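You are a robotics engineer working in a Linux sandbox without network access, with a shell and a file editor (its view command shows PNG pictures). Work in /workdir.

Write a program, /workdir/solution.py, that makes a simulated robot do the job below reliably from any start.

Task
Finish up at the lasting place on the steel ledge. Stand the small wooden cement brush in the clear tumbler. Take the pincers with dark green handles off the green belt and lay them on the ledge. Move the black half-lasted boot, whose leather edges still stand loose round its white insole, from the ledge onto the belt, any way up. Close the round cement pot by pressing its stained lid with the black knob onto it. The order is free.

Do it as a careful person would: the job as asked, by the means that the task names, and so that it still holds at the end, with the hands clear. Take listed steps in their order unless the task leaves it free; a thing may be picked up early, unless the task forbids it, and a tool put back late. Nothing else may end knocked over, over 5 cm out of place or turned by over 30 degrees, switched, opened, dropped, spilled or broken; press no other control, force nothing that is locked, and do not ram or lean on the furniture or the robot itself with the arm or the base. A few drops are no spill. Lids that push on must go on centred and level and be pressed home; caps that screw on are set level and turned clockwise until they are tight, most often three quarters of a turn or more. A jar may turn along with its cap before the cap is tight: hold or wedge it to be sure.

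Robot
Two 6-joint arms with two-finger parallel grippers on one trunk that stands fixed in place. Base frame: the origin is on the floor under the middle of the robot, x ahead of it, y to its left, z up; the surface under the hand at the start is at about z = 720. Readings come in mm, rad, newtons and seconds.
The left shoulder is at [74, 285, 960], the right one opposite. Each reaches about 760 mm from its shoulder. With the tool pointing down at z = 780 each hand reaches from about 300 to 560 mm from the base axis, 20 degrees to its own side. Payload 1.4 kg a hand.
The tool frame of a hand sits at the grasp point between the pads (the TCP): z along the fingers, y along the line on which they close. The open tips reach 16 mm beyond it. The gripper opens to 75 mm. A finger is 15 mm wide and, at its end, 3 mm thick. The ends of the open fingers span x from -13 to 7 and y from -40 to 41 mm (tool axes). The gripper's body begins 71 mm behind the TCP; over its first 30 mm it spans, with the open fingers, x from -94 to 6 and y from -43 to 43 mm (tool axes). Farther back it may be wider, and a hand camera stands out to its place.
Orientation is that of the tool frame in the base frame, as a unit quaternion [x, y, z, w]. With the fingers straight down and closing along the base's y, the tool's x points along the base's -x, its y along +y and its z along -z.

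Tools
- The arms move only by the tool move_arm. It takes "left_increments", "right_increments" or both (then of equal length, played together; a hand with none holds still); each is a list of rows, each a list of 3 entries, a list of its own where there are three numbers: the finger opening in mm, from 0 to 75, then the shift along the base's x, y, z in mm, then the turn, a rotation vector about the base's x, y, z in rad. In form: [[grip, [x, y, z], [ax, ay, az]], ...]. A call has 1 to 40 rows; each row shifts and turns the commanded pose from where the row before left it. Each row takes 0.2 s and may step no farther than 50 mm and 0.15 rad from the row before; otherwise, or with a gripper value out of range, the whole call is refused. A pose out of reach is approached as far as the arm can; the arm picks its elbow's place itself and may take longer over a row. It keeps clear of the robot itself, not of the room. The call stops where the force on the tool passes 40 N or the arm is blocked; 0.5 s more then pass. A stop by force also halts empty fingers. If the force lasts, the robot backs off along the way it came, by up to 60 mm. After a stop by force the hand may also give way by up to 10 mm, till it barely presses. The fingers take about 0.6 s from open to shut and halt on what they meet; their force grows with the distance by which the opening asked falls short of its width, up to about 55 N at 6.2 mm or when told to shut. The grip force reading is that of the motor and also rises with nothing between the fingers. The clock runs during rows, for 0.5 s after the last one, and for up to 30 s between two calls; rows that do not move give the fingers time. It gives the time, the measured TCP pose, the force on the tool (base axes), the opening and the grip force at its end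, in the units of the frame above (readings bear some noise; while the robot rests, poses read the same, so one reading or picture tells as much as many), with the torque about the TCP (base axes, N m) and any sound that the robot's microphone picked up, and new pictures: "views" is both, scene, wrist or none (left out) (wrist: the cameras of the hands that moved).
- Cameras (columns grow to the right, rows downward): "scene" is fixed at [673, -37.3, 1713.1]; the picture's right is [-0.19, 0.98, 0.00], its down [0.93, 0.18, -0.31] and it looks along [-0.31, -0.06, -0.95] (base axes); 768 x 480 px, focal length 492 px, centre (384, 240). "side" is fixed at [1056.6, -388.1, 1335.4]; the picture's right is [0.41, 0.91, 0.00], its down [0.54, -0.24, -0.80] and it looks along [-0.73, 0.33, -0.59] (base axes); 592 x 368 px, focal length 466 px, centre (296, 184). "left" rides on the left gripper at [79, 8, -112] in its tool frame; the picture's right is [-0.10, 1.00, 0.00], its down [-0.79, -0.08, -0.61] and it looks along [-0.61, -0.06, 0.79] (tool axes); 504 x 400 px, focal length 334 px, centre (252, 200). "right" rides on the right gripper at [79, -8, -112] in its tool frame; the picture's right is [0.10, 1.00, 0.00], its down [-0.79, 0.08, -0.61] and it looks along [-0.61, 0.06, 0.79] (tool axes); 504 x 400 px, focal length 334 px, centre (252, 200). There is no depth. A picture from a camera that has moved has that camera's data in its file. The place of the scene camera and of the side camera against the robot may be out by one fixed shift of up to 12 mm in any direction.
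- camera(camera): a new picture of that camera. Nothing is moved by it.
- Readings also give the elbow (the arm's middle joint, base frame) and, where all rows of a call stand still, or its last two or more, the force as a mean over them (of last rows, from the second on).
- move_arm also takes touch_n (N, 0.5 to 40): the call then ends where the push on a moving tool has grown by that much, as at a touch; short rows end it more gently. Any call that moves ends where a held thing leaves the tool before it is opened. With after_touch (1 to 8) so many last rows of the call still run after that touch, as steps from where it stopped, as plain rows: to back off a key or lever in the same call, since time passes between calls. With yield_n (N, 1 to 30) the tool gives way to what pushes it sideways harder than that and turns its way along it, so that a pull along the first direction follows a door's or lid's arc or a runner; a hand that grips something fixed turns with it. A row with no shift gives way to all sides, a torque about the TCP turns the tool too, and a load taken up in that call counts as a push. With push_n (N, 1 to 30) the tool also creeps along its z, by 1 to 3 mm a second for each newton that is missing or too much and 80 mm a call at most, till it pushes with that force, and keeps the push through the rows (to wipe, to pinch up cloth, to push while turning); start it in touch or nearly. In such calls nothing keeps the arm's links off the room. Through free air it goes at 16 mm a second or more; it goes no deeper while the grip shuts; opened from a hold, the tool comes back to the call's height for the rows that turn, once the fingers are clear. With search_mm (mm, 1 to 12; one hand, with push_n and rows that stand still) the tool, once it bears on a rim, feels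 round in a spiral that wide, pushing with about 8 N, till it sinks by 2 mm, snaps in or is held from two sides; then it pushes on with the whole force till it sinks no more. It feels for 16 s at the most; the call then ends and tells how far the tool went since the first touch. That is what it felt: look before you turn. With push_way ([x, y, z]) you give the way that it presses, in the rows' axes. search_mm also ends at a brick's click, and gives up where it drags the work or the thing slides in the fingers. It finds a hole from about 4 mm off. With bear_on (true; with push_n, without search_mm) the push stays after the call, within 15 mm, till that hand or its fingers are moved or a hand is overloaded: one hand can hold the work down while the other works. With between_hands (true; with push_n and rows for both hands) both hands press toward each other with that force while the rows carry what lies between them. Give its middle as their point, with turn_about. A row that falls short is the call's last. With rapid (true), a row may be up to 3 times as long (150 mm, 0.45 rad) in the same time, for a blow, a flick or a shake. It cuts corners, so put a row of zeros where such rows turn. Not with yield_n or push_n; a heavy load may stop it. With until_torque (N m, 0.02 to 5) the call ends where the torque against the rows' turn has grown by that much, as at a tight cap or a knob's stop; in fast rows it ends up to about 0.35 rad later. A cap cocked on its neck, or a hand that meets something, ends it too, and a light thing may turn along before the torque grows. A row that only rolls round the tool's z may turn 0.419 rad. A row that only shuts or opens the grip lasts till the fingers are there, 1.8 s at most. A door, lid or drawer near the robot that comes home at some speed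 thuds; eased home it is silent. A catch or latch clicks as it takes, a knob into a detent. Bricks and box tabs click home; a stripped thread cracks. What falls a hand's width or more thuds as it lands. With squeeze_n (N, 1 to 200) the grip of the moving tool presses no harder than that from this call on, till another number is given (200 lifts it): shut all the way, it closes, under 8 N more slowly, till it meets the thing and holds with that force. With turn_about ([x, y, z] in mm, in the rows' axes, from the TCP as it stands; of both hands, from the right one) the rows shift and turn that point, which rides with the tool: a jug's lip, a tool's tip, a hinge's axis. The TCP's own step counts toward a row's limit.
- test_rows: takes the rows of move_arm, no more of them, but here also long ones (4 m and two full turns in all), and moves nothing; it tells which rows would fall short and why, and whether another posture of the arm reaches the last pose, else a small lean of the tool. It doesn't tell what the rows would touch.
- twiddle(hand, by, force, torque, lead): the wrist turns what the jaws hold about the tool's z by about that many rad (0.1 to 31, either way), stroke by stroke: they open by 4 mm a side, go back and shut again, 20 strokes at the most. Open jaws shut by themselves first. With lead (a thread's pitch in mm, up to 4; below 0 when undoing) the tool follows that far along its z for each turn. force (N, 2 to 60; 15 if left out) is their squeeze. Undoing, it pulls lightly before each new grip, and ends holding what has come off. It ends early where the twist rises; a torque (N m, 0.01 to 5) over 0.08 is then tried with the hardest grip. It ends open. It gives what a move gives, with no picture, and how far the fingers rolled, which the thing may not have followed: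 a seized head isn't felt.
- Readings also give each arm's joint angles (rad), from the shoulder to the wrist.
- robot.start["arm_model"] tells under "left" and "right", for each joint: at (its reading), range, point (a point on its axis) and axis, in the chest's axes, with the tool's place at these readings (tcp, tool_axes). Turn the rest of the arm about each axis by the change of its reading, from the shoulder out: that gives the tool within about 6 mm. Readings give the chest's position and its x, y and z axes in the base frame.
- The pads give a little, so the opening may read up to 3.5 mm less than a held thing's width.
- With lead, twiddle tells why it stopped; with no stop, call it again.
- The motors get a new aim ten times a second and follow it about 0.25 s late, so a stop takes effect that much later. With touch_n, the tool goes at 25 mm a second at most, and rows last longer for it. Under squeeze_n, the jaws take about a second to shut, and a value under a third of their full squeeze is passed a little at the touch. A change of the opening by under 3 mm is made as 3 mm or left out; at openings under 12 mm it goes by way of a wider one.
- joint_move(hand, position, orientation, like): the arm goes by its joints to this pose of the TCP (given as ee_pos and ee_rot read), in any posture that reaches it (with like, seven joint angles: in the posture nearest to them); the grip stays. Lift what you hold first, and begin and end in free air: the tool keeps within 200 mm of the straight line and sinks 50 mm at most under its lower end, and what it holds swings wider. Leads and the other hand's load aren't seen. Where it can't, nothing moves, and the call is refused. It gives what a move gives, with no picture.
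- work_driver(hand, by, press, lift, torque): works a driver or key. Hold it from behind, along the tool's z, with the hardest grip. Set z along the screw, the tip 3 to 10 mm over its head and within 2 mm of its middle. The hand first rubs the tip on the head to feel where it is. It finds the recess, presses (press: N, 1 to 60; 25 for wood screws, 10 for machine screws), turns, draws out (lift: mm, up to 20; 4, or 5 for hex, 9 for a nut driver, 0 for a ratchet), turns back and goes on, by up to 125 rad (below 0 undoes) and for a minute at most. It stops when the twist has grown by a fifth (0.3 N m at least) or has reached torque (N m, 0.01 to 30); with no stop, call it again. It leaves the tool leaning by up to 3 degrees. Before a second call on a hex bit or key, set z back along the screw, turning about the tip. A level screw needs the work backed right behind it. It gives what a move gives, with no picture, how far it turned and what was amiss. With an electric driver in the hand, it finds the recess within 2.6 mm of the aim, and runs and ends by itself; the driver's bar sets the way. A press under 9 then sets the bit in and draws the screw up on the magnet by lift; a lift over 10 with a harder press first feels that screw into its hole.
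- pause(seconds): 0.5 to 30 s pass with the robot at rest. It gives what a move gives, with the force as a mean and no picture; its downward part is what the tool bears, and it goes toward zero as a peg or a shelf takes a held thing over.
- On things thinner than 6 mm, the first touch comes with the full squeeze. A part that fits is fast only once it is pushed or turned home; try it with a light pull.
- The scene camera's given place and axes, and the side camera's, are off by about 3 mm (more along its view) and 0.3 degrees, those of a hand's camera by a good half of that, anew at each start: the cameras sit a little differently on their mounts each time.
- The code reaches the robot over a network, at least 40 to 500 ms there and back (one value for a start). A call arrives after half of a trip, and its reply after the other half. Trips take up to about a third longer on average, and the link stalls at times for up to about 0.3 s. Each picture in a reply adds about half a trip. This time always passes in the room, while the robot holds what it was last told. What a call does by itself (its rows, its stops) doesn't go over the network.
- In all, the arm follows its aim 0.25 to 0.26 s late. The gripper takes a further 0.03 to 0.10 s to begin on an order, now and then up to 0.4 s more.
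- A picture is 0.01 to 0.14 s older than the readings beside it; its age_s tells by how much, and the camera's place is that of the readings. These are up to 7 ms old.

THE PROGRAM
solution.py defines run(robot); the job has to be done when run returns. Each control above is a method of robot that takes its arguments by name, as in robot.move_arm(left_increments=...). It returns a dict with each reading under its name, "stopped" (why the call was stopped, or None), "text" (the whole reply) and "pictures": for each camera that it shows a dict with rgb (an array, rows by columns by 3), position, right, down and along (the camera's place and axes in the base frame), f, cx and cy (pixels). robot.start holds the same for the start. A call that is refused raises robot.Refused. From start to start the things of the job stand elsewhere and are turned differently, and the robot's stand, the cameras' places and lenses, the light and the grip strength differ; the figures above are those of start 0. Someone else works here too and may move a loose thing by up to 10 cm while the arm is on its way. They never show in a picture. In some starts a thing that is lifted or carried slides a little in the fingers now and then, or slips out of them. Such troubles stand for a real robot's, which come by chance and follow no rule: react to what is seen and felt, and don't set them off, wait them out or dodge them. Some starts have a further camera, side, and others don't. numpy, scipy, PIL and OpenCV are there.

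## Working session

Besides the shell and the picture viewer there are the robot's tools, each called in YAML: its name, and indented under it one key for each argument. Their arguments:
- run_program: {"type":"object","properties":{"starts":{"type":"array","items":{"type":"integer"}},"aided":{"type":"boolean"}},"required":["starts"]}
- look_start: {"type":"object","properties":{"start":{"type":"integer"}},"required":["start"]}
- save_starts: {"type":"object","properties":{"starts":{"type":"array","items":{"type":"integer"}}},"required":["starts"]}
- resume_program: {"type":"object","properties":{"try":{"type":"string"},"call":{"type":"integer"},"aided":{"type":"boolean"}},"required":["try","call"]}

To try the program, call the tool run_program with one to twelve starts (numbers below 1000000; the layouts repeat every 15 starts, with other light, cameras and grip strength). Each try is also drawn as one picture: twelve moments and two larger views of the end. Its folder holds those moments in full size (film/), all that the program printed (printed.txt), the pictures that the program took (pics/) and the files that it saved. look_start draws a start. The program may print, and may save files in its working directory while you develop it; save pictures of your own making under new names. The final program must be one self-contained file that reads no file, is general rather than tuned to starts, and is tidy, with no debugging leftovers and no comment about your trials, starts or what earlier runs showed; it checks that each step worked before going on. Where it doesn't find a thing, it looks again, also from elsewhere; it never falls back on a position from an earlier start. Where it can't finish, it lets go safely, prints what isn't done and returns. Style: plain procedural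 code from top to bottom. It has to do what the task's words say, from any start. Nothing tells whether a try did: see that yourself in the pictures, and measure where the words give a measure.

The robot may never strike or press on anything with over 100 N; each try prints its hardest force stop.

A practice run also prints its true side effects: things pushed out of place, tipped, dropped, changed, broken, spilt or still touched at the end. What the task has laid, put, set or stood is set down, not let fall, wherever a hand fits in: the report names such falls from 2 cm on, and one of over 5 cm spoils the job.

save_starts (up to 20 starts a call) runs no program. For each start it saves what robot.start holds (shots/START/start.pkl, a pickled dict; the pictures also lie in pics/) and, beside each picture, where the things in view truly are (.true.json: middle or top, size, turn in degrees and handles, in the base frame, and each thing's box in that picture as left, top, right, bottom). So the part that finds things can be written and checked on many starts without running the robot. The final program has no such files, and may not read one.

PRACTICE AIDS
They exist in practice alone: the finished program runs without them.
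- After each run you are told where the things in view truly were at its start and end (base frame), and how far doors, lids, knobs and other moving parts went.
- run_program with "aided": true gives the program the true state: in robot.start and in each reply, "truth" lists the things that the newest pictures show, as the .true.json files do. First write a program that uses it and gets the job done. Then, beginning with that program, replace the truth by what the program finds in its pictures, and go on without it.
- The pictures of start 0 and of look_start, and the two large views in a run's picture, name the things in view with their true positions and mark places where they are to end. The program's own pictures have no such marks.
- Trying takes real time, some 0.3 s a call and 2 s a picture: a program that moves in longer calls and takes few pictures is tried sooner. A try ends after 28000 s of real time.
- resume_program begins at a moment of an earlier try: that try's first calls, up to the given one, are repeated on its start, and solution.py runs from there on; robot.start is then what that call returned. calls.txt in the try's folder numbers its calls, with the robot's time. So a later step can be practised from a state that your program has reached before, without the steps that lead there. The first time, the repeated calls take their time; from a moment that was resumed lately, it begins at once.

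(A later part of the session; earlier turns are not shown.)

```bash
cd /workdir/dev && cat p2_calib.py p3_see.py
```

```text
# ---------------------------------------------------------------- cameras

def blur(image, sigma):
    return cv2.GaussianBlur(np.float32(image), (0, 0), sigma)


def make_view(picture):
    axes = Rotation.from_matrix(np.c_[picture["right"], picture["down"], picture["along"]]).as_matrix()
    return {"rgb": np.float32(picture["rgb"]), "at": np.array(picture["position"], float), "axes": axes,
            "f": picture["f"], "middle": np.array([picture["cx"], picture["cy"]]) - 0.5,
            "clear": np.ones(picture["rgb"].shape[:2], bool), "soften": 0.3}


def project(view, points):
    local = (points - view["at"]) @ view["axes"]
    return view["middle"] + view["f"] * local[..., :2] / np.maximum(local[..., 2:], 1.0)


def pixel_rays(view):
    rows, columns = np.indices(view["clear"].shape)
    flat = (np.dstack([columns, rows]) - view["middle"]) / view["f"]
    return np.dstack([flat, np.ones(rows.shape)]) @ view["axes"].T


def grid_to_picture(view, grid, z):
    """Homography from a level grid (x0, y0, cell, rows along x, columns along y) to the picture."""
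    x0, y0, cell = grid[:3]
    lens = np.array([[view["f"], 0, view["middle"][0]], [0, view["f"], view["middle"][1]], [0, 0, 1]])
    return lens @ view["axes"].T @ np.c_[[0, cell, 0], [cell, 0, 0], np.array([x0, y0, z]) - view["at"]]


def flatten(view, image, grid, z):
    """The image as seen from straight above, true to scale at the height z."""
    return cv2.warpPerspective(np.float32(image), grid_to_picture(view, grid, z), (grid[4], grid[3]),
                               flags=cv2.INTER_LINEAR | cv2.WARP_INVERSE_MAP)


def grid_points(grid, z):
    x, y = np.meshgrid(grid[0] + grid[2] * np.arange(grid[3]), grid[1] + grid[2] * np.arange(grid[4]), indexing="ij")
    return np.stack([x, y, np.full_like(x, z)], -1)


def greenness(view):
    """About 1 on the bare belt and about 0 on anything grey, black or brown."""
    if "green" not in view:
        rgb = blur(view["rgb"], 0.7) + 6
        over_red, over_blue = np.log(rgb[..., 1] / rgb[..., 0]), np.log(rgb[..., 1] / rgb[..., 2])
        sure = (over_red > 0.35) & (over_blue > -0.2) & (over_blue < 0.4) & (rgb[..., 1] > 45)
        if sure.sum() < 200:
            view["green"] = np.zeros_like(over_red)
        else:
            hue = np.clip(2.5 - np.abs(over_blue - np.median(over_blue[sure])) / 0.1, 0, 1)
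            light = np.clip(rgb[..., 1] / np.median(rgb[..., 1][sure]) * 5 - 1.5, 0, 1)
            view["green"] = np.clip(over_red / np.median(over_red[sure]), 0, 1) * hue * light
    return view["green"]


# ---------------------------------------------------------------- calibration by the belt's grain

BELT_GRID = (340.0, -720.0, 2.0, 320, 480)


def belt_grain(view):
    """The belt's fine mottling on BELT_GRID, and where it is seen."""
    if "bare" not in view:
        other = np.uint8(greenness(view) < 0.55)
        _, labels, stats, _ = cv2.connectedComponentsWithStats(other)
        view["bare"] = (other == 0) | (stats[:, cv2.CC_STAT_AREA] < 40)[labels]
        view["light"] = np.log(blur(view["rgb"] @ np.float32([0.25, 0.45, 0.3]), view["soften"]) + 3)
    seen = np.uint8(flatten(view, view["bare"], BELT_GRID, BELT_Z) > 0.99)
    seen = np.float32(cv2.erode(seen, np.ones((7, 7), np.uint8)))
    grain, weight = flatten(view, view["light"], BELT_GRID, BELT_Z) * seen, blur(seen, 6) + 1e-4
    for _ in range(2):
        grain = grain - seen * blur(grain, 6) / weight
    return np.tanh(blur(grain, 1) / (blur(seen, 1) + 1e-4) / 0.04) * seen, seen


def swung(view, shift, twist, pivot):
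    rot = turn(twist)
    return dict(view, at=pivot + rot @ (view["at"] - pivot) + shift, axes=rot @ view["axes"])


def match_roughly(view, chart, tcp, spread):
    """Try turns of the hand about the TCP, and all small shifts, for the best fit to the chart."""
    grain, seen = belt_grain(view)
    points = grid_points(BELT_GRID, BELT_Z)
    near = seen * chart[1] * (np.linalg.norm(points - view["at"], axis=2) < 1.7 * (view["at"][2] - BELT_Z))
    if near.sum() < 3500:
        return None
    cells, slack = np.argwhere(near), 16
    low, high = cells.min(0), cells.max(0) + 1
    window = (*points[tuple(low)][:2], BELT_GRID[2], *(high - low))
    around = np.pad(chart[0], slack)[low[0]:high[0] + 2 * slack, low[1]:high[1] + 2 * slack]
    to_grid = np.linalg.inv(grid_to_picture(view, BELT_GRID, BELT_Z))
    best = (-1.0, None)
    steps = [np.arange(-(spread // size), spread // size + 1) * size for size in (2.5, 2.0, 1.5)]
    for twist in np.radians(np.stack(np.meshgrid(*steps), -1).reshape(-1, 3)):
        trial = swung(view, 0, twist, tcp)
        patch = cv2.warpPerspective(grain * near, to_grid @ grid_to_picture(trial, window, BELT_Z),
                                    (window[4], window[3]), flags=cv2.INTER_LINEAR | cv2.WARP_INVERSE_MAP)
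        _, score, _, (column, row) = cv2.minMaxLoc(cv2.matchTemplate(around, patch, cv2.TM_CCORR_NORMED))
        if score > best[0]:
            best = (score, swung(trial, BELT_GRID[2] * np.array([row - slack, column - slack, 0]), [0, 0, 0], tcp))
    return best[1]


def match_finely(view, chart):
    """Gauss-Newton fit of the camera's pose to the chart; None unless the grain agrees."""
    points, chart_slope = grid_points(BELT_GRID, BELT_Z), np.stack(np.gradient(chart[0], BELT_GRID[2]), -1)
    for _ in range(12):
        grain, seen = belt_grain(view)
        both = cv2.erode(np.uint8(seen * chart[1]), np.ones((3, 3), np.uint8)) > 0
        if both.sum() < 6000:
            return None
        grain = grain * chart[0][both].std() / grain[both].std()
        rays = points[both] - view["at"]
        moves = np.stack([np.broadcast_to(e, rays.shape) for e in np.eye(3)] + [np.cross(e, rays) for e in np.eye(3)], 1)
        moves = moves[..., :2] - rays[:, None, :2] * moves[..., 2:] / rays[:, None, 2:]
        slope = (chart_slope + np.stack(np.gradient(grain, BELT_GRID[2]), -1))[both] / 2
        jac, miss = np.einsum("nkd,nd->nk", moves, slope), (grain - chart[0])[both]
        weighted = jac / (1 + (miss / (2 * miss.std())) ** 2)[:, None]
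        step = 1.5 * np.linalg.solve(weighted.T @ jac, weighted.T @ miss)
        view = swung(view, step[:3], step[3:], view["at"])
        if np.linalg.norm(step[:3]) < 0.05:
            break
    return view if np.corrcoef(grain[both], chart[0][both])[0, 1] > 0.42 else None


def fit_errors(arm):
    """Fit the arm's errors to its sightings; returns how far off each sighting remains (mm)."""
    def misses(scaled):
        out = [scaled]
        for q, p_seen, rot_seen in arm["sightings"]:
            p, rot = forward(arm, q, scaled * ERROR_SPREAD)[:2]
            out += [p_seen - p, cv2.Rodrigues(rot_seen @ rot.T)[0].ravel() * 250]
        return np.concatenate(out)

    fit = least_squares(misses, arm["error"] / ERROR_SPREAD, loss="soft_l1", f_scale=2.0, ftol=1e-4)
    arm["error"] = fit.x * ERROR_SPREAD
    return np.linalg.norm(fit.fun[len(ERROR_SPREAD):].reshape(-1, 6), axis=1)


def hide(view, points):
    """Mark what lies behind the hull of these points as not seen."""
    hull = cv2.convexHull(np.int32(project(view, points)))
    view["clear"] = cv2.fillConvexPoly(np.uint8(view["clear"]), hull, 0) > 0


def hand_view(robot, arm):
    """A new picture of the hand's camera, placed where that camera truly is, with the gripper marked."""
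    view = make_view(robot.camera(camera=arm["hand"])["pictures"][arm["hand"]])
    p, rot = arm["read"]
    view["mount"], view["mount_axes"], view["soften"] = (view["at"] - p) @ rot, rot.T @ view["axes"], 0.8
    finger = np.array([(4, -2, 18), (4, 6, 18), (-15, -2, 18), (7, -2, -66), (7, 32, -66), (7, 30, -45), (-55, -2, -66)])
    for side in (1, -1):
        hide(view, p + ((finger + [0, arm["width"] / 2, 0]) * [1, side, 1]) @ rot.T)
    view["clear"][290:] = False
    return place_view(view, arm)


def place_view(view, arm):
    p, rot = where(arm)
    view["at"], view["axes"] = p + rot @ view["mount"], rot @ view["mount_axes"]
    return view


def sight_belt(arm, view, chart):
    """Add the hand's pose, as the belt's grain shows it, to the arm's sightings."""
    spread = (8.0, 4.0, 2.0)[len(arm["sightings"])] if len(arm["sightings"]) < 3 else 0.0
    found = match_roughly(view, chart, where(arm)[0], spread)
    found = found and match_finely(found, chart)
    if found:
        rot = found["axes"] @ view["mount_axes"].T
        arm["sightings"].append((arm["q"], found["at"] - rot @ view["mount"], rot))
        fit_errors(arm)
    return found


def scene_view(robot, frames=1):
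    views = [make_view(robot.camera(camera="scene")["pictures"]["scene"]) for _ in range(frames)]
    return dict(views[0], rgb=np.mean([view["rgb"] for view in views], 0))



# ---------------------------------------------------------------- finding things

def find_ledge_edge(view):
    """The line x = a * y + b on which the ledge meets the belt, as (a, b)."""
    grid = (250.0, -500.0, 1.0, 350, 800)
    green = cv2.blur(flatten(view, greenness(view), grid, LEDGE_Z), (25, 3))
    rise = green[8:] - green[:-8] - 2 * np.maximum.accumulate(green[:-8] > 0.7)
    x, y = grid[0] + 4 + rise.argmax(0), grid[1] + np.arange(grid[4])
    keep = np.abs(x - np.median(x)) < 25
    for bound in (8, 3, 3):
        edge = np.polyfit(y[keep], x[keep], 1)
        keep = np.abs(x - np.polyval(edge, y)) < bound
    return edge


def past_edge(edge, points):
    """How far points lie out on the belt; below 0 on the ledge."""
    return points[..., 0] - np.polyval(edge, points[..., 1])


def floor_at(edge, points):
    return np.where(past_edge(edge, points) > 0, BELT_Z, LEDGE_Z)


def evidence(view, edge):
    """Picture-sized maps, from 1 (is such stuff) to -1 (is not); 0 where the picture cannot tell."""
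    if "evidence" not in view:
        rgb, green = blur(view["rgb"], 0.6) + 6, greenness(view)
        rays = pixel_rays(view)
        across = past_edge(edge, view["at"] + rays * (LEDGE_Z - view["at"][2]) / np.minimum(rays[..., 2:], -0.1))
        belt, ledge = view["clear"] & (across > 4), view["clear"] & (across < -4) & (across > 6 - LEDGE_WIDTH)
        light = rgb[..., 1]
        level = np.median(light[green > 0.8]) if (green > 0.8).sum() > 200 else 100.0
        shine = np.median(light[ledge]) if ledge.any() else level
        span = int(30 * view["f"] / (view["at"][2] - LEDGE_Z))
        around = cv2.morphologyEx(light, cv2.MORPH_CLOSE, np.ones((span, span), np.uint8))
        foreign = np.clip((0.85 - green) / 0.45, 0, 1)
        limit = np.where(belt, 0.85 * level, np.clip(0.55 * shine, 0.5 * level, 0.9 * level))
        black = np.clip(3.5 - 3 * light / limit, 0, 1) * foreign
        solid = np.where(belt, foreign, np.maximum(black, np.clip((0.9 - light / around) / 0.25, 0, 1)))
        bulk = cv2.morphologyEx(np.float32(black), cv2.MORPH_CLOSE, np.ones((span * 3 // 4,) * 2, np.uint8))
        wood = np.clip((np.log(rgb[..., 0] / rgb[..., 2]) + 0.05) / 0.35, 0, 1) * (rgb[..., 0] > 0.6 * level)
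        view["evidence"] = {"solid": (2 * solid - 1) * (belt | ledge), "steel": (2 * solid - 1) * belt,
                            "black": (2 * black - 1) * view["clear"], "bulk": (2 * bulk - 1) * (belt | ledge),
                            "wood": (2 * wood - 1) * view["clear"], "clutter": -solid * (belt | ledge)}
    return view["evidence"]


def draw_shape(shape, yaw, cell):
    """Masks of a shape's kinds of stuff, and of the strip round it, on a grid centred on its origin."""
    half = int((max(np.linalg.norm(points, axis=1).max() for _, _, points in shape) + 16) / cell)
    masks = {}
    for stuff, width, points in shape:
        mask = masks.setdefault(stuff, np.zeros((6 * half + 3,) * 2, np.uint8))
        corners = np.int32(np.round((np.array(points) @ about_z(yaw)[:2, :2].T)[:, ::-1] * 3 / cell + 3 * half + 1))
        if width:
            cv2.polylines(mask, [corners], False, 1, int(round(3 * width / cell)))
        else:
            cv2.fillPoly(mask, [corners], 1)
    gap = cv2.distanceTransform(1 - np.max(list(masks.values()), 0), cv2.DIST_L2, 3) * cell / 3
    masks["clutter"] = (gap > 4) & (gap < 10)
    return {stuff: cv2.resize(np.float32(mask), (2 * half + 1,) * 2, interpolation=cv2.INTER_AREA)
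            for stuff, mask in masks.items()}


def match_shape(view, edge, shape, near, radius, yaws, cell):
    """The best fit of a shape within radius of a point and at its height: (score, place, yaw, share in sight)."""
    slack, maps, best = int(radius / cell), None, (-np.inf,)
    for yaw in yaws:
        masks = draw_shape(shape, yaw, cell)
        stencil = np.dstack(list(masks.values()))
        if maps is None:
            half = slack + len(stencil) // 2
            grid = (near[0] - half * cell, near[1] - half * cell, cell, 2 * half + 1, 2 * half + 1)
            maps = np.dstack([flatten(view, evidence(view, edge)[stuff], grid, near[2]) for stuff in masks])
        stencil /= stencil[..., :-1].sum()
        _, score, _, (column, row) = cv2.minMaxLoc(cv2.matchTemplate(maps, stencil, cv2.TM_CCORR))
        if score > best[0]:
            seen = (stencil * (maps[row:row + len(stencil), column:column + len(stencil)] != 0))[..., :-1].sum()
            best = (score, near + cell * np.array([row - slack, column - slack, 0]), yaw, seen)
    return best


def find_flat(view, edge, name, near, radius, yaw=0.0, swing=np.pi, shapes=None):
    """Find the brush, the pincers or the boot where it lies."""
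    near = np.array([near[0], near[1], floor_at(edge, near) + PLACE_HEIGHT[name]])
    yaws = yaw + np.linspace(-swing, swing, 2 * int(swing / 0.09) + 1)
    fits = [(*match_shape(view, edge, shape, near, radius, yaws, 3.0), shape) for shape in shapes or SHAPES[name]]
    _, at, yaw, _, shape = max(fits, key=lambda fit: fit[0])
    at[2] = floor_at(edge, at) + PLACE_HEIGHT[name]
    yaws = np.unique(yaw + np.linspace(-1, 1, 9) * min(swing, 0.06))
    score, at, yaw, seen = match_shape(view, edge, shape, at, 7, yaws, 1.0)
    return {"score": score, "seen": seen, "at": at, "yaw": wrap(yaw), "shape": shape}


def sample(image, pixels):
    return cv2.remap(np.float32(image), np.float32(pixels), None, cv2.INTER_LINEAR)


def circle(count):
    angles = np.arange(count) * 2 * np.pi / count
    return np.c_[np.cos(angles), np.sin(angles), np.zeros(count)]


def ring_normals(view, centre, spokes, radius):
    """Pixels of a ring, and its outward normals in the picture."""
    pixels = project(view, centre + radius * spokes)
    along = np.roll(pixels, -1, 0) - np.roll(pixels, 1, 0)
    normals = along[:, ::-1] * [1, -1] / (np.linalg.norm(along, axis=1, keepdims=True) + 1e-9)
    return pixels, normals * np.sign(np.sum(normals * (pixels - pixels.mean(0))))


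def find_round(view, edge, name, near, radius, z, admit=None):
    """Find the level ring of the lid, the pot or the tumbler at the height z, by its edge and what it encloses."""
    size, cell = RING_RADIUS[name], 1.5
    slack, half = int(radius / cell), int(size / cell) + 3
    grid = (near[0] - (slack + half) * cell, near[1] - (slack + half) * cell, cell, *[2 * (slack + half) + 1] * 2)
    seen = cv2.erode(np.uint8(flatten(view, view["clear"], grid, z) > 0.99), np.ones((5, 5), np.uint8))
    slope_x, slope_y = np.gradient(flatten(view, np.log(blur(view["rgb"], view["soften"]) + 25), grid, z), axis=(0, 1))
    grain = np.dstack([(slope_x ** 2 - slope_y ** 2).mean(2), 2 * (slope_x * slope_y).mean(2)])
    grain = blur(grain, 0.7) * (seen / (blur((slope_x ** 2 + slope_y ** 2).mean(2), 0.7) + 0.001))[..., None]
    x, y = np.mgrid[-half:half + 1, -half:half + 1] * cell
    distance, angle = np.hypot(x, y), np.arctan2(y, x)
    ring, inside = np.exp(-((distance - size) / 1.2) ** 2), (distance < size - 6) / np.sum(distance < size - 6)
    stencil = np.dstack([np.cos(2 * angle), np.sin(2 * angle)]) * (ring / ring.sum())[..., None]
    scores = cv2.matchTemplate(np.float32(grain), np.float32(stencil), cv2.TM_CCORR)
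    for stuff, (least, most) in ENCLOSED[name].items():
        stuff_map, seen_map = flatten(view, evidence(view, edge)[stuff] > 0, grid, z), np.float32(seen)
        share = [cv2.matchTemplate(image, np.float32(inside), cv2.TM_CCORR) for image in (stuff_map * seen, seen_map)]
        share = share[0] / (share[1] + 0.01)
        scores -= np.clip(3 * np.maximum(least - share, share - most), 0, 0.5)
    if name == "lid":
        knob, collar = distance < 9, (distance > 15) & (distance < 26)
        light = np.log(flatten(view, view["rgb"][..., 0], grid, z + KNOB_HEIGHT) + 15)
        darker = cv2.matchTemplate(light, np.float32(collar / collar.sum() - knob / knob.sum()), cv2.TM_CCORR)
        scores += np.clip(darker - 0.4, -0.4, 0.1)
    places = grid_points(grid, z)[half:-half, half:-half]
    if admit:
        scores[~admit(places)] = -1
    best = np.unravel_index(scores.argmax(), scores.shape)
    seen = sample(view["clear"], [project(view, places[best] + size * circle(60))]).mean()
    return {"score": scores[best], "seen": seen, "at": places[best], "yaw": 0.0}


def fit_ring(view, centre, axes, edges, free):
    """Refine a ring's pose. edges: (radius, 1 where brighter outside or 0 for any edge); free: x y z and two leans."""
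    spokes, free = circle(120), np.array(free, bool)

    def pose(values):
        change = np.zeros(5)
        change[free] = values
        return centre + change[:3], turn([change[3] / 40, change[4] / 40, 0]) @ axes

    def weakness(values):
        middle, rot = pose(values)
        total = 0.0
        for radius, sign in edges:
            pixels, normals = ring_normals(view, middle, spokes @ rot.T, radius)
            step = (sample(image, [pixels + normals]) - sample(image, [pixels - normals]))[0]
            strength = step.mean(1) if sign else np.sqrt((step ** 2).mean(1))
            total -= np.mean(np.tanh(strength / 0.35) * sample(clear, [pixels])[0])
        return total

    clear = cv2.erode(np.uint8(view["clear"]), np.ones((7, 7), np.uint8), borderValue=0)
    image, sight = np.log(blur(view["rgb"], 1.2) + 25), (centre - view["at"]) / (centre - view["at"])[2]
    shifts = np.arange(-4.5, 4.6, 1.5)
    values = min((np.r_[[x, y, 0] + z * sight, 0, 0][free] for x, y, z in product(shifts, shifts, shifts if free[2] else [0])),
                 key=weakness)
    for sigma in (1.5, 0.8):
        image = np.log(blur(view["rgb"], sigma) + 25)
        simplex = values + sigma * 0.5 * np.vstack([np.zeros(len(values)), np.eye(len(values))])
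        fit = minimize(weakness, values, method="Nelder-Mead",
                       options={"initial_simplex": simplex, "xatol": 0.03, "fatol": 1e-4})
        values = fit.x
    return (*pose(values), -fit.fun)


def find_standing_brush(view, edge, tumbler):
    """The brush leaning from the tumbler's bottom through its mouth: how well it shows, and where its top is."""
    feet = np.vstack([radius * circle(count) for radius, count in ((0, 1), (10, 6), (19, 12), (28, 18))])
    rests = np.vstack([32 * circle(40), 22 * circle(24), 11 * circle(12)]) + [0, 0, TUMBLER_RIM_Z - TUMBLER_FLOOR_Z]
    axes = (rests[None] - feet[:, None]).reshape(-1, 3)
    axes /= np.linalg.norm(axes, axis=1, keepdims=True)
    feet = np.repeat(feet, len(rests), 0) + [*tumbler[:2], TUMBLER_FLOOR_Z]
    pixels = project(view, feet[:, None] + np.r_[8:26:4, 54:168:4][:, None] * axes[:, None])
    wood, seen = sample(evidence(view, edge)["wood"] > -0.5, pixels), sample(view["clear"], pixels)
    scores = (wood * seen).sum(1) / np.maximum(seen.sum(1), 12)
    best = scores.argmax()
    return {"score": scores[best], "at": feet[best] + 170 * axes[best], "lean": np.arccos(axes[best, 2])}
```

```bash
cd /workdir/dev && cat p4_plan.py p5_task.py
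```

```text
# ---------------------------------------------------------------- keeping clear

MAP_GRID = (-60.0, -800.0, 4.0, 245, 330)
PLINTH_FRONT, PLINTH_TOP = 166.0, 862.0


def outline(thing):
    """Points round a thing's footprint, at its middle height."""
    if "shape" in thing:
        flat = np.vstack([np.array(points) + width / 2 * corner
                          for _, width, points in thing["shape"] for corner in circle(4)[:, :2]])
        hull = cv2.convexHull(np.float32(flat))[:, 0]
        share = np.linspace(0, 1, 10, endpoint=False)[:, None, None]
        flat = (hull + share * (np.roll(hull, -1, 0) - hull)).reshape(-1, 2)
        return thing["at"] + np.c_[flat, np.zeros(len(flat))] @ about_z(thing["yaw"]).T
    return thing["at"] + thing["radius"] * circle(24)


def at_height(points, z):
    return np.c_[points[:, :2], np.full(len(points), z)]


def stamp(heights, points, top):
    """Raise the map to top within the hull of these points."""
    cells = np.int32(np.round((points[:, 1::-1] - MAP_GRID[1::-1]) / MAP_GRID[2]))
    np.maximum(heights, top * cv2.fillConvexPoly(np.zeros_like(heights), cv2.convexHull(cells), 1), out=heights)


def map_strangers(view, edge, things):
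    """A height map of the bench, the robot's plinth and shoulders, and all else that is not one of the known things."""
    rest, maps = dict(view), evidence(view, edge)
    for thing in things.values():
        points = np.vstack([outline(thing) + 14 * corner for corner in circle(8)])
        hide(rest, np.vstack([at_height(points, BELT_Z), at_height(points, thing["top"])]))
    strange = (np.maximum(maps["solid"], maps["wood"] * np.abs(maps["solid"])) > 0.3) & rest["clear"]
    points = grid_points(MAP_GRID, 0)
    heights = np.float32(floor_at(edge, points))
    for z in (LEDGE_Z, LEDGE_Z + 35):
        blobs = cv2.morphologyEx(np.uint8(flatten(view, strange, MAP_GRID, z) > 0.5), cv2.MORPH_OPEN, np.ones((4, 4)))
        _, labels, stats, _ = cv2.connectedComponentsWithStats(blobs)
        tall = np.where(points[..., 1] > 280, 850, 812)
        heights = np.maximum(heights, np.where(stats[labels, cv2.CC_STAT_AREA] > 200, tall, 750) * blobs)
    heights[points[..., 0] < PLINTH_FRONT] = PLINTH_TOP
    heights[np.hypot(points[..., 0] - 60, np.abs(points[..., 1]) - 300) < 80] = 1100
    return np.float32(heights)


def height_map(site, without=None, margin=10):
    """The bench with everything on it but one thing, all grown sideways by a margin."""
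    heights = site["strangers"].copy()
    for name, thing in site["things"].items():
        if name != without:
            stamp(heights, outline(thing), thing["top"])
    return cv2.dilate(heights, cv2.getStructuringElement(cv2.MORPH_ELLIPSE, (2 * int(margin / MAP_GRID[2]) + 1,) * 2))


def height_under(heights, points):
    cells = np.int32(np.round((points[..., :2] - MAP_GRID[:2]) / MAP_GRID[2]))
    cells = np.clip(cells, 0, np.array(heights.shape) - 1)
    return heights[cells[..., 0], cells[..., 1]]


def hand_points(opening):
    """Points on the hand, in tool axes; the very tips, which may touch the bench, are left out."""
    fingers = [(x, side * (opening / 2 + y), 9 - 80 * t) for t in np.linspace(0, 1, 7) for side in (1, -1)
               for x in (4, -13 - 47 * t) for y in (0, 3 + 27 * t)]
    body = product(np.linspace(-94, 6, 6), np.linspace(-48, 48, 5), (-71, -110, -170, -240))
    camera = product((55, 80, 105), (-35, -8, 20), (-90, -115, -140))
    return np.array([*fingers, *body, *camera])


def clearance(arm, q, heights, points):
    """The least height of the tool's points over the map; far below 0 where the arm nears the robot's mast."""
    p, rot, joints, _ = forward(arm, q, arm["error"])
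    if np.linalg.norm(np.linspace(joints[2], joints[4], 6)[:, :2], axis=1).min() < 110:
        return -100.0
    points = p + points @ rot.T
    return np.min(points[:, 2] - height_under(heights, points))


def feasible(arm, poses, heights, opening):
    """Whether the arm reaches all these poses with the hand clear of the map."""
    points = hand_points(opening)
    for p, rot in poses:
        q = reach(arm, p, rot)
        if q is None or clearance(arm, q, heights, points) < 0:
            return False
    return True


def route(arm, start, goal, heights, step):
    """The lowest joint path from start to goal that keeps hand and load clear, and how high it arches (rad)."""
    points = np.vstack([hand_points(max(arm["width"], arm["grip"])), arm["load"]])
    ends = [clearance(arm, q, heights, points) for q in (start, goal)]
    length = np.abs((goal - start) * [500, 450, 400, 280, 280, 200]).max()
    for arch in (0.0, 0.05, 0.1, 0.16, 0.24, 0.35, 0.5, 0.7):
        shares = np.linspace(0, 1, int((length + 900 * arch) / step) + 3)[1:]
        rise = np.clip(np.minimum(shares, 1 - shares) * (2 + length / (450 * arch + 1)), 0, 1) if arch else 0 * shares
        along = np.clip(shares * (1 + 0.8 * arch) - 0.4 * arch, 0, 1)
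        path = start + along[:, None] * (goal - start) + arch * rise[:, None] * [0, -1, 0, 1, 0, 0]
        path[:-1] = np.clip(path[:-1], arm["range"][:, 0] + 0.04, arm["range"][:, 1] - 0.04)
        needs = np.minimum(15, np.minimum(ends[0] + 300 * shares, ends[1] + 300 * (1 - shares)) - 8)
        if all(clearance(arm, q, heights, points) > need for q, need in zip(path, needs)):
            return path, arch
    return None, np.inf


def travel(robot, arm, p, rot, heights):
    """Go to a true pose by a clear way."""
    goal = reach(arm, p, rot, 0.05)
    path = None if goal is None else route(arm, arm["q"], goal, heights, 22.0 if len(arm["load"]) else 36.0)[0]
    if path is None:
        raise Trouble("there is no clear way")
    follow(robot, arm, path)


# ---------------------------------------------------------------- getting ready

PARKED = {"left": (np.array([170.0, 560.0, 980.0]), attitude(1.1)),
          "right": (np.array([200.0, -560.0, 980.0]), attitude(-1.0))}
# Poses from which the hand's camera sees much of the belt, with the arm in many postures.
CALIBRATION_POSES = [((450, -320, 920), (0, 0.25)), ((430, -260, 890), (0.1, 0.3, 0, 0.3)), ((580, -300, 890), (0, 0.75)),
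                     ((590, -330, 880), (0, 0.8, 0, 1.4)), ((540, -330, 850), (0, 0.45, 0, 1.2)),
                     ((530, -330, 890), (0, 0.02)), ((350, -370, 890), (-0.1, 0.25)),
                     ((520, -60, 900), (0.6, 0.8, 0, -1.4)), ((400, -100, 900), (0.6, 0.25, 0, -1.0)),
                     ((420, -330, 930), (0, 0.1)), ((560, -200, 930), (0.2, 0.2))]


def look(robot, arm):
    take_readings(arm, robot.pause(seconds=0.5))
    return hand_view(robot, arm)


def get_ready(robot, site):
    """Park both arms, find the ledge, and learn where the right hand truly is from the belt's grain."""
    arm, unknown = site["arm"], np.full(MAP_GRID[3:], 870, np.float32)
    for each in (make_arm(robot.start, "left"), arm):
        travel(robot, each, *PARKED[each["hand"]], unknown)
    scene = scene_view(robot, 3)
    site["edge"], site["chart"] = find_ledge_edge(scene), belt_grain(scene)
    take_stock(site, scene)
    heights = height_map(site, margin=30) + 25
    for point, angles in CALIBRATION_POSES * 2:
        pose = (np.array(point, float), attitude(*angles))
        if len(arm["sightings"]) < 9 and feasible(arm, [pose], heights, 75):
            travel(robot, arm, *pose, heights)
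            sight_belt(arm, look(robot, arm), site["chart"])
    if len(arm["sightings"]) < 3:
        raise Trouble("the hand's camera cannot be matched to the belt")


def park(robot, site):
    """Take the arm out of the scene camera's way; from a cramped place it first rises."""
    arm = site["arm"]
    for _ in range(3):
        try:
            travel(robot, arm, *PARKED["right"], height_map(site))
            break
        except Trouble:
            nudge(robot, arm, 50 * UP, 4, may_stop=True)
    if np.linalg.norm(arm["aim"][0] - arm["read"][0]) > 20 or arm["adrift"]:
        p, rot = arm["read"]
        take_readings(arm, robot.joint_move(hand="right", position=p.tolist(), like=np.insert(arm["q"], 2, 0).tolist(),
                                            orientation=Rotation.from_matrix(rot).as_quat().tolist()))
        arm["aim"], arm["adrift"] = (p, rot), False


# ---------------------------------------------------------------- taking stock

NAMES = ("pot", "lid", "tumbler", "brush", "pincers", "boot")


def on_ledge(site, points, margin):
    across = past_edge(site["edge"], points)
    return (across < -margin) & (across > margin - LEDGE_WIDTH)


def recognise(site, view, things):
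    """Add what a view shows, of the things not yet found, to things."""
    edge, last = site["edge"], site["last"]
    bench = np.array([np.polyval(edge, -150) + 90, -150.0, 0.0])

    def ring(name, z, admit):
        return find_round(view, edge, name, bench, 510, z, admit)

    def standing(places):
        return on_ledge(site, places, 20)

    def keep(name, found, least, **facts):
        if found["score"] > least:
            things.setdefault(name, dict(found, **facts))

    if "pot" not in things or "lid" not in things:
        pot = ring("pot", POT_RIM_Z, standing)
        loose = ring("lid", BELT_Z + LID_HEIGHT + 1, lambda places: past_edge(edge, places) > -LEDGE_WIDTH)
        capping = ring("lid", POT_RIM_Z + LID_HEIGHT - LID_SINK / 2, standing)
        if capping["score"] > loose["score"] - 0.1 and pot["score"] < 0.5 and "pot" not in things:
            keep("lid", capping, 0.35, radius=46, top=815.0, on_pot=True)
            keep("pot", capping, 0.35, radius=42, top=POT_RIM_Z, at=at_height(capping["at"][None], POT_RIM_Z)[0])
        else:
            keep("lid", loose, 0.45, radius=46, top=755.0, on_pot=False)
            keep("pot", pot, 0.45, radius=42, top=POT_RIM_Z)
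    if "tumbler" not in things:
        pot_at = things["pot"]["at"] if "pot" in things else np.zeros(3)
        found = ring("tumbler", TUMBLER_RIM_Z,
                     lambda places: standing(places) & (np.linalg.norm((places - pot_at)[..., :2], axis=-1) > 75))
        keep("tumbler", found, 0.42, radius=40, top=TUMBLER_RIM_Z)
    if "brush" not in things and "tumbler" in things:
        found = find_standing_brush(view, edge, things["tumbler"]["at"])
        keep("brush", found, 0.55, radius=55, top=905.0, yaw=0.0, at=(found["at"] + things["tumbler"]["at"]) / 2)
    if "brush" not in things:
        keep("brush", find_flat(view, edge, "brush", bench, 440), 0.22, top=730.0)
    if "pincers" not in things:
        found = find_flat(view, edge, "pincers", bench, 400)
        keep("pincers", found, max(0.15, 0.35 * found["seen"]), top=739.0)
    if "boot" not in things:
        near = last["boot"]["at"] if "boot" in last else bench - [230, 80, 0]
        found = find_flat(view, edge, "boot", near, 135 if "boot" in last else 170)
        keep("boot", found, 0.45, top=803.0)


def take_stock(site, scene):
    site["things"] = {}
    recognise(site, scene, site["things"])
    site["strangers"] = map_strangers(scene, site["edge"], site["things"])
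    site["last"].update(site["things"])


def hover_pose(arm, point, heights, height):
    """A pose from which the hand's camera looks down on a point."""
    for out, back in product(np.arange(0.0, 1.0, 0.1), (height, height + 60)):
        rot = attitude(bearing_of(arm, point), out)
        pose = (point - back * rot[:, 2], rot)
        if feasible(arm, [pose], heights + 20, 75):
            return pose
    return None


def survey(robot, site):
    """With the arm out of the way, find all things; look for missing ones with the hand's camera."""
    arm = site["arm"]
    park(robot, site)
    scene = scene_view(robot, 2)
    take_stock(site, scene)
    spots = [site["last"][name]["at"] for name in NAMES if name in site["last"] and name not in site["things"]]
    spots += [[np.polyval(site["edge"], y) + x, y, LEDGE_Z] for x, y in product((-130, 40, 190), (-450, -270, -90, 90))]
    for spot in spots:
        if len(site["things"]) == len(NAMES):
            break
        heights = np.maximum(height_map(site), 815)
        pose = hover_pose(arm, np.array([spot[0], spot[1], 770.0]), heights, 160)
        if pose:
            travel(robot, arm, *pose, heights)
            recognise(site, look(robot, arm), site["things"])
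    site["strangers"] = map_strangers(scene, site["edge"], site["things"])
    site["last"].update(site["things"])


def check_place(site, view, name, slack):
    """Refine a thing's place from a close view; it must lie within slack of where it was."""
    thing = site["things"][name]
    if "shape" in thing:
        swing = 0.0 if name == "boot" else 0.1
        found = find_flat(view, site["edge"], name, thing["at"], slack + 20, thing["yaw"], swing, [thing["shape"]])
        sight = (thing["at"] - view["at"]) / (view["at"] - thing["at"])[2] * [1, 1, 0]
        slant = np.linalg.norm(sight) + 1e-6  # a slanting view tells little about the distance along it
        found["at"] -= np.clip(slant - 0.6, 0, 1) * sight * ((found["at"] - thing["at"]) @ sight) / slant ** 2
    else:
        found = find_round(view, site["edge"], name, thing["at"], slack + 15, thing["at"][2])
    shift = np.linalg.norm((found["at"] - thing["at"])[:2])
    probe('check %s %s %.2f/%.2f' % (name, (found["at"] - thing["at"])[:2], found["score"], found["seen"]), None, site, None)
    if found["score"] < 0.35 * max(found["seen"], 0.12) or shift > slack:
        raise Trouble("the %s has moved" % name)
    if name == "pot":
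        found["at"] = fit_ring(view, found["at"], np.eye(3), POT_EDGES, [1, 1, 1, 0, 0])[0]
    if name == "lid":
        found["at"] = fit_ring(view, found["at"], np.eye(3), LID_EDGES, [1, 1, 1] + [thing["on_pot"]] * 2)[0]
    thing.update(at=found["at"], yaw=found["yaw"])
    return thing


def inspect(robot, site, name):
    """Confirm the pot's or the tumbler's place from above."""
    arm, thing, heights = site["arm"], site["things"][name], height_map(site)
    pose = hover_pose(arm, thing["at"], heights, 100)
    if not pose:
        raise Trouble("the %s is out of reach" % name)
    travel(robot, arm, *pose, heights)
    check_place(site, look(robot, arm), name, 42 if name == "pot" else 28)


# ---------------------------------------------------------------- picking up and setting down

PAD = np.array([-5.0, 0.0, 9.0])


def grasps(point, opening, twists, outs, sides, floor=None):
    """Ways to take a point (in the thing's frame), the most upright first; with floor, the tips reach down to it."""
    tips = np.array([(x, y * (opening / 2 + 3), 16) for x in (-13, 2) for y in (1, -1)])
    ways = []
    for twist, out, side in product(twists, outs, sides):
        rot = about_z(twist) @ turn([side, 0, 0]) @ attitude(0, out)
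        tcp = np.array(point, float) - rot @ PAD
        if floor is not None:
            tcp[2] = floor - (tips @ rot.T)[:, 2].min()
        skew = abs(wrap(2 * (twist - twists[0])) / 2)
        ways.append({"tcp": tcp, "rot": rot, "opening": opening, "touch": floor is not None,
                     "cost": abs(out - outs[0]) + 2.5 * abs(side) + 1.5 * skew})
    return sorted(ways, key=lambda way: way["cost"])


def grasp_pose(thing, way, back=0.0, up=0.0):
    """The tool's pose for a grasp, drawn back along the fingers or raised."""
    spin = about_z(thing["yaw"])
    return thing["at"] + spin @ (way["tcp"] - back * way["rot"][:, 2]) + up * UP, spin @ way["rot"]


def usable(site, name, ways, rise):
    """Those ways to grasp a thing, and raise it, for which there is reach and room."""
    thing, heights = site["things"][name], height_map(site, name, 5)
    for way in ways:
        poses = [grasp_pose(thing, way), grasp_pose(thing, way, back=STANDOFFS[name][0]), grasp_pose(thing, way, up=rise)]
        if feasible(site["arm"], poses, heights, way["opening"]):
            yield way


def pick(robot, site, name, way, widths):
    """Come down on a thing, looking at it on the way, and shut the fingers; widths: what they then should read."""
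    arm, thing = site["arm"], site["things"][name]
    high, low = STANDOFFS[name]
    arm["grip"] = way["opening"]
    travel(robot, arm, *grasp_pose(thing, way, back=high), height_map(site))
    view = look(robot, arm)
    if name == "pincers":
        sight_belt(arm, view, site["chart"])
    check_place(site, place_view(view, arm), name, 28)
    go(robot, arm, *grasp_pose(thing, way, back=low))
    settle(robot, arm, *grasp_pose(thing, way, back=low), within=2.5, tries=2)
    check_place(site, look(robot, arm), name, 10)
    go(robot, arm, *grasp_pose(thing, way, back=12), step=8, touch_n=20)
    settle(robot, arm, *grasp_pose(thing, way, back=12), within=1.5, tries=3)
    go(robot, arm, *grasp_pose(thing, way, up=-4 * way["touch"]), step=4)
    if not way["touch"]:
        settle(robot, arm, *grasp_pose(thing, way), within=1.5, tries=2)
    grip(robot, arm, 0, 6)
    p, rot = where(arm)
    arm["load"] = (at_height(outline(thing), thing["at"][2] - PLACE_HEIGHT[name]) - p) @ rot
    site["held"] = {"name": name, "thing": site["things"].pop(name), "way": way, "widths": widths, "pose": (p, rot)}
    check_grip(site)


def check_grip(site):
    held = site["held"]
    if not held["widths"][0] < site["arm"]["width"] < held["widths"][1]:
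        raise Trouble("the %s is not in the fingers as it should be" % held["name"])


def raise_load(robot, site, rise):
    """Lift what has just been taken; at the end of the arm's reach, slantwise."""
    arm, (p, rot) = site["arm"], site["held"]["pose"]
    goals = [p + rise * UP - inward * heading(arm["q"][0]) for inward in (0, 10, 25, -10)]
    goal = next((goal for goal in goals if line(arm, arm["q"], goal, rot, 7)), goals[0])
    go(robot, arm, goal, rot, step=7, keep_lead=False)
    settle(robot, arm, goal, rot, within=6, tries=2)
    check_grip(site)


def held_pose(site, at, yaw, up=0.0):
    """The tool's pose that brings the held thing to a place and yaw."""
    thing, (p, rot) = site["held"]["thing"], site["held"]["pose"]
    spin = about_z(yaw - thing["yaw"])
    return at + spin @ (p - thing["at"]) + up * UP, spin @ rot


def back_off(robot, arm, distance):
    """Draw the hand back along its fingers, as far of the distance as it can go."""
    p, rot = where(arm)
    for share, way in product((1.0, 0.6, 0.3), (-rot[:, 2], UP)):
        if line(arm, arm["q"], p + share * distance * way, rot, 12):
            go(robot, arm, p + share * distance * way, rot, step=12, keep_lead=False, may_stop=True)
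            return


def release(robot, site, opening, at=None, yaw=None):
    """Open the fingers and draw back; the thing is then taken to lie at the given place."""
    arm, held = site["arm"], site["held"]
    grip(robot, arm, opening)
    site["held"], arm["load"] = None, np.zeros((0, 3))
    if at is not None:
        site["things"][held["name"]] = site["last"][held["name"]] = dict(held["thing"], at=at, yaw=yaw)
    back_off(robot, arm, STANDOFFS[held["name"]][0])


def set_down(robot, site, at, yaw):
    """From just above, lower the held thing till it rests at a place, and let go."""
    arm = site["arm"]
    go(robot, arm, *held_pose(site, at, yaw, 10), step=6)
    settle(robot, arm, *held_pose(site, at, yaw, 10), within=3, tries=2)
    go(robot, arm, *held_pose(site, at, yaw, -4), step=3, may_stop=True)
    release(robot, site, min(site["held"]["way"]["opening"], arm["width"] + 24), at, yaw)


def free_places(site, name, middles, yaws, fits, heights):
    """Places and yaws at which a thing's footprint is free and fits(points) holds all over it."""
    local = outline(dict(site["things"][name], at=np.zeros(3), yaw=0.0))[::3]
    local = np.vstack([local, local * 0.5])
    for yaw in yaws:
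        points = middles[:, None] + local @ about_z(yaw).T
        good = np.all(fits(points) & (height_under(heights, points) <= LEDGE_Z), 1)
        for middle in middles[good]:
            yield np.array([*middle[:2], floor_at(site["edge"], middle) + PLACE_HEIGHT[name]]), yaw


def carry(robot, site, name, ways, widths, places, rise=45):
    """Move a thing to the best of the places, given as (cost, place, yaw), that goes with a grasp."""
    arm, thing, heights = site["arm"], site["things"][name], height_map(site, name)
    places = sorted(places, key=lambda place: place[0])
    for way in usable(site, name, ways, rise):
        p, rot = grasp_pose(thing, way)
        laden = dict(arm, width=widths[1], grip=0, load=(at_height(outline(thing), BELT_Z) - p) @ rot)
        start, options = reach(arm, p + rise * UP, rot), []
        for cost, at, yaw in places[:600]:
            poses = [grasp_pose({"at": at, "yaw": yaw}, way, *offset) for offset in ((0, rise), (0, 0), (60, 0))]
            if len(options) < 25 and feasible(arm, poses, heights, way["opening"]):
                options.append((cost + 700 * route(laden, start, reach(arm, *poses[0]), heights, 30)[1], at, yaw))
        cost, at, yaw = min(options, key=lambda option: option[0], default=(np.inf, None, None))
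        if cost < np.inf:
            pick(robot, site, name, way, widths)
            raise_load(robot, site, rise)
            travel(robot, arm, *held_pose(site, at, yaw, rise), heights)
            check_grip(site)
            set_down(robot, site, at, yaw)
            return True
    return False


def bench_places(site, across, along):
    return np.array([(np.polyval(site["edge"], y) + x, y, 0.0) for x, y in product(across, along)])


def put_back(robot, site):
    arm, held = site["arm"], site["held"]
    at, yaw = held["thing"]["at"], held["thing"]["yaw"]
    if np.linalg.norm(where(arm)[0] - held["pose"][0]) > 65:
        travel(robot, arm, *held_pose(site, at, yaw, 45), height_map(site))
    set_down(robot, site, at, yaw)


def let_go_safely(robot, site):
    """After trouble: put back what is still held, or else lower it where it is, and get the hand clear."""
    arm, held = site["arm"], site["held"]
    if held and arm["width"] > 3 and held["name"] != "boot":
        try:
            put_back(robot, site)
        except Trouble as trouble:
            print("Trouble in putting the %s back: %s" % (held["name"], trouble))
    if site["held"]:
        drop = where(arm)[0][2] - held["pose"][0][2] + 4
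        if arm["width"] > 3 and drop > 0:
            nudge(robot, arm, -drop * UP, int(drop / 4) + 1, may_stop=True, touch_n=15)
        release(robot, site, held["way"]["opening"])
    else:
        back_off(robot, arm, 50)
```

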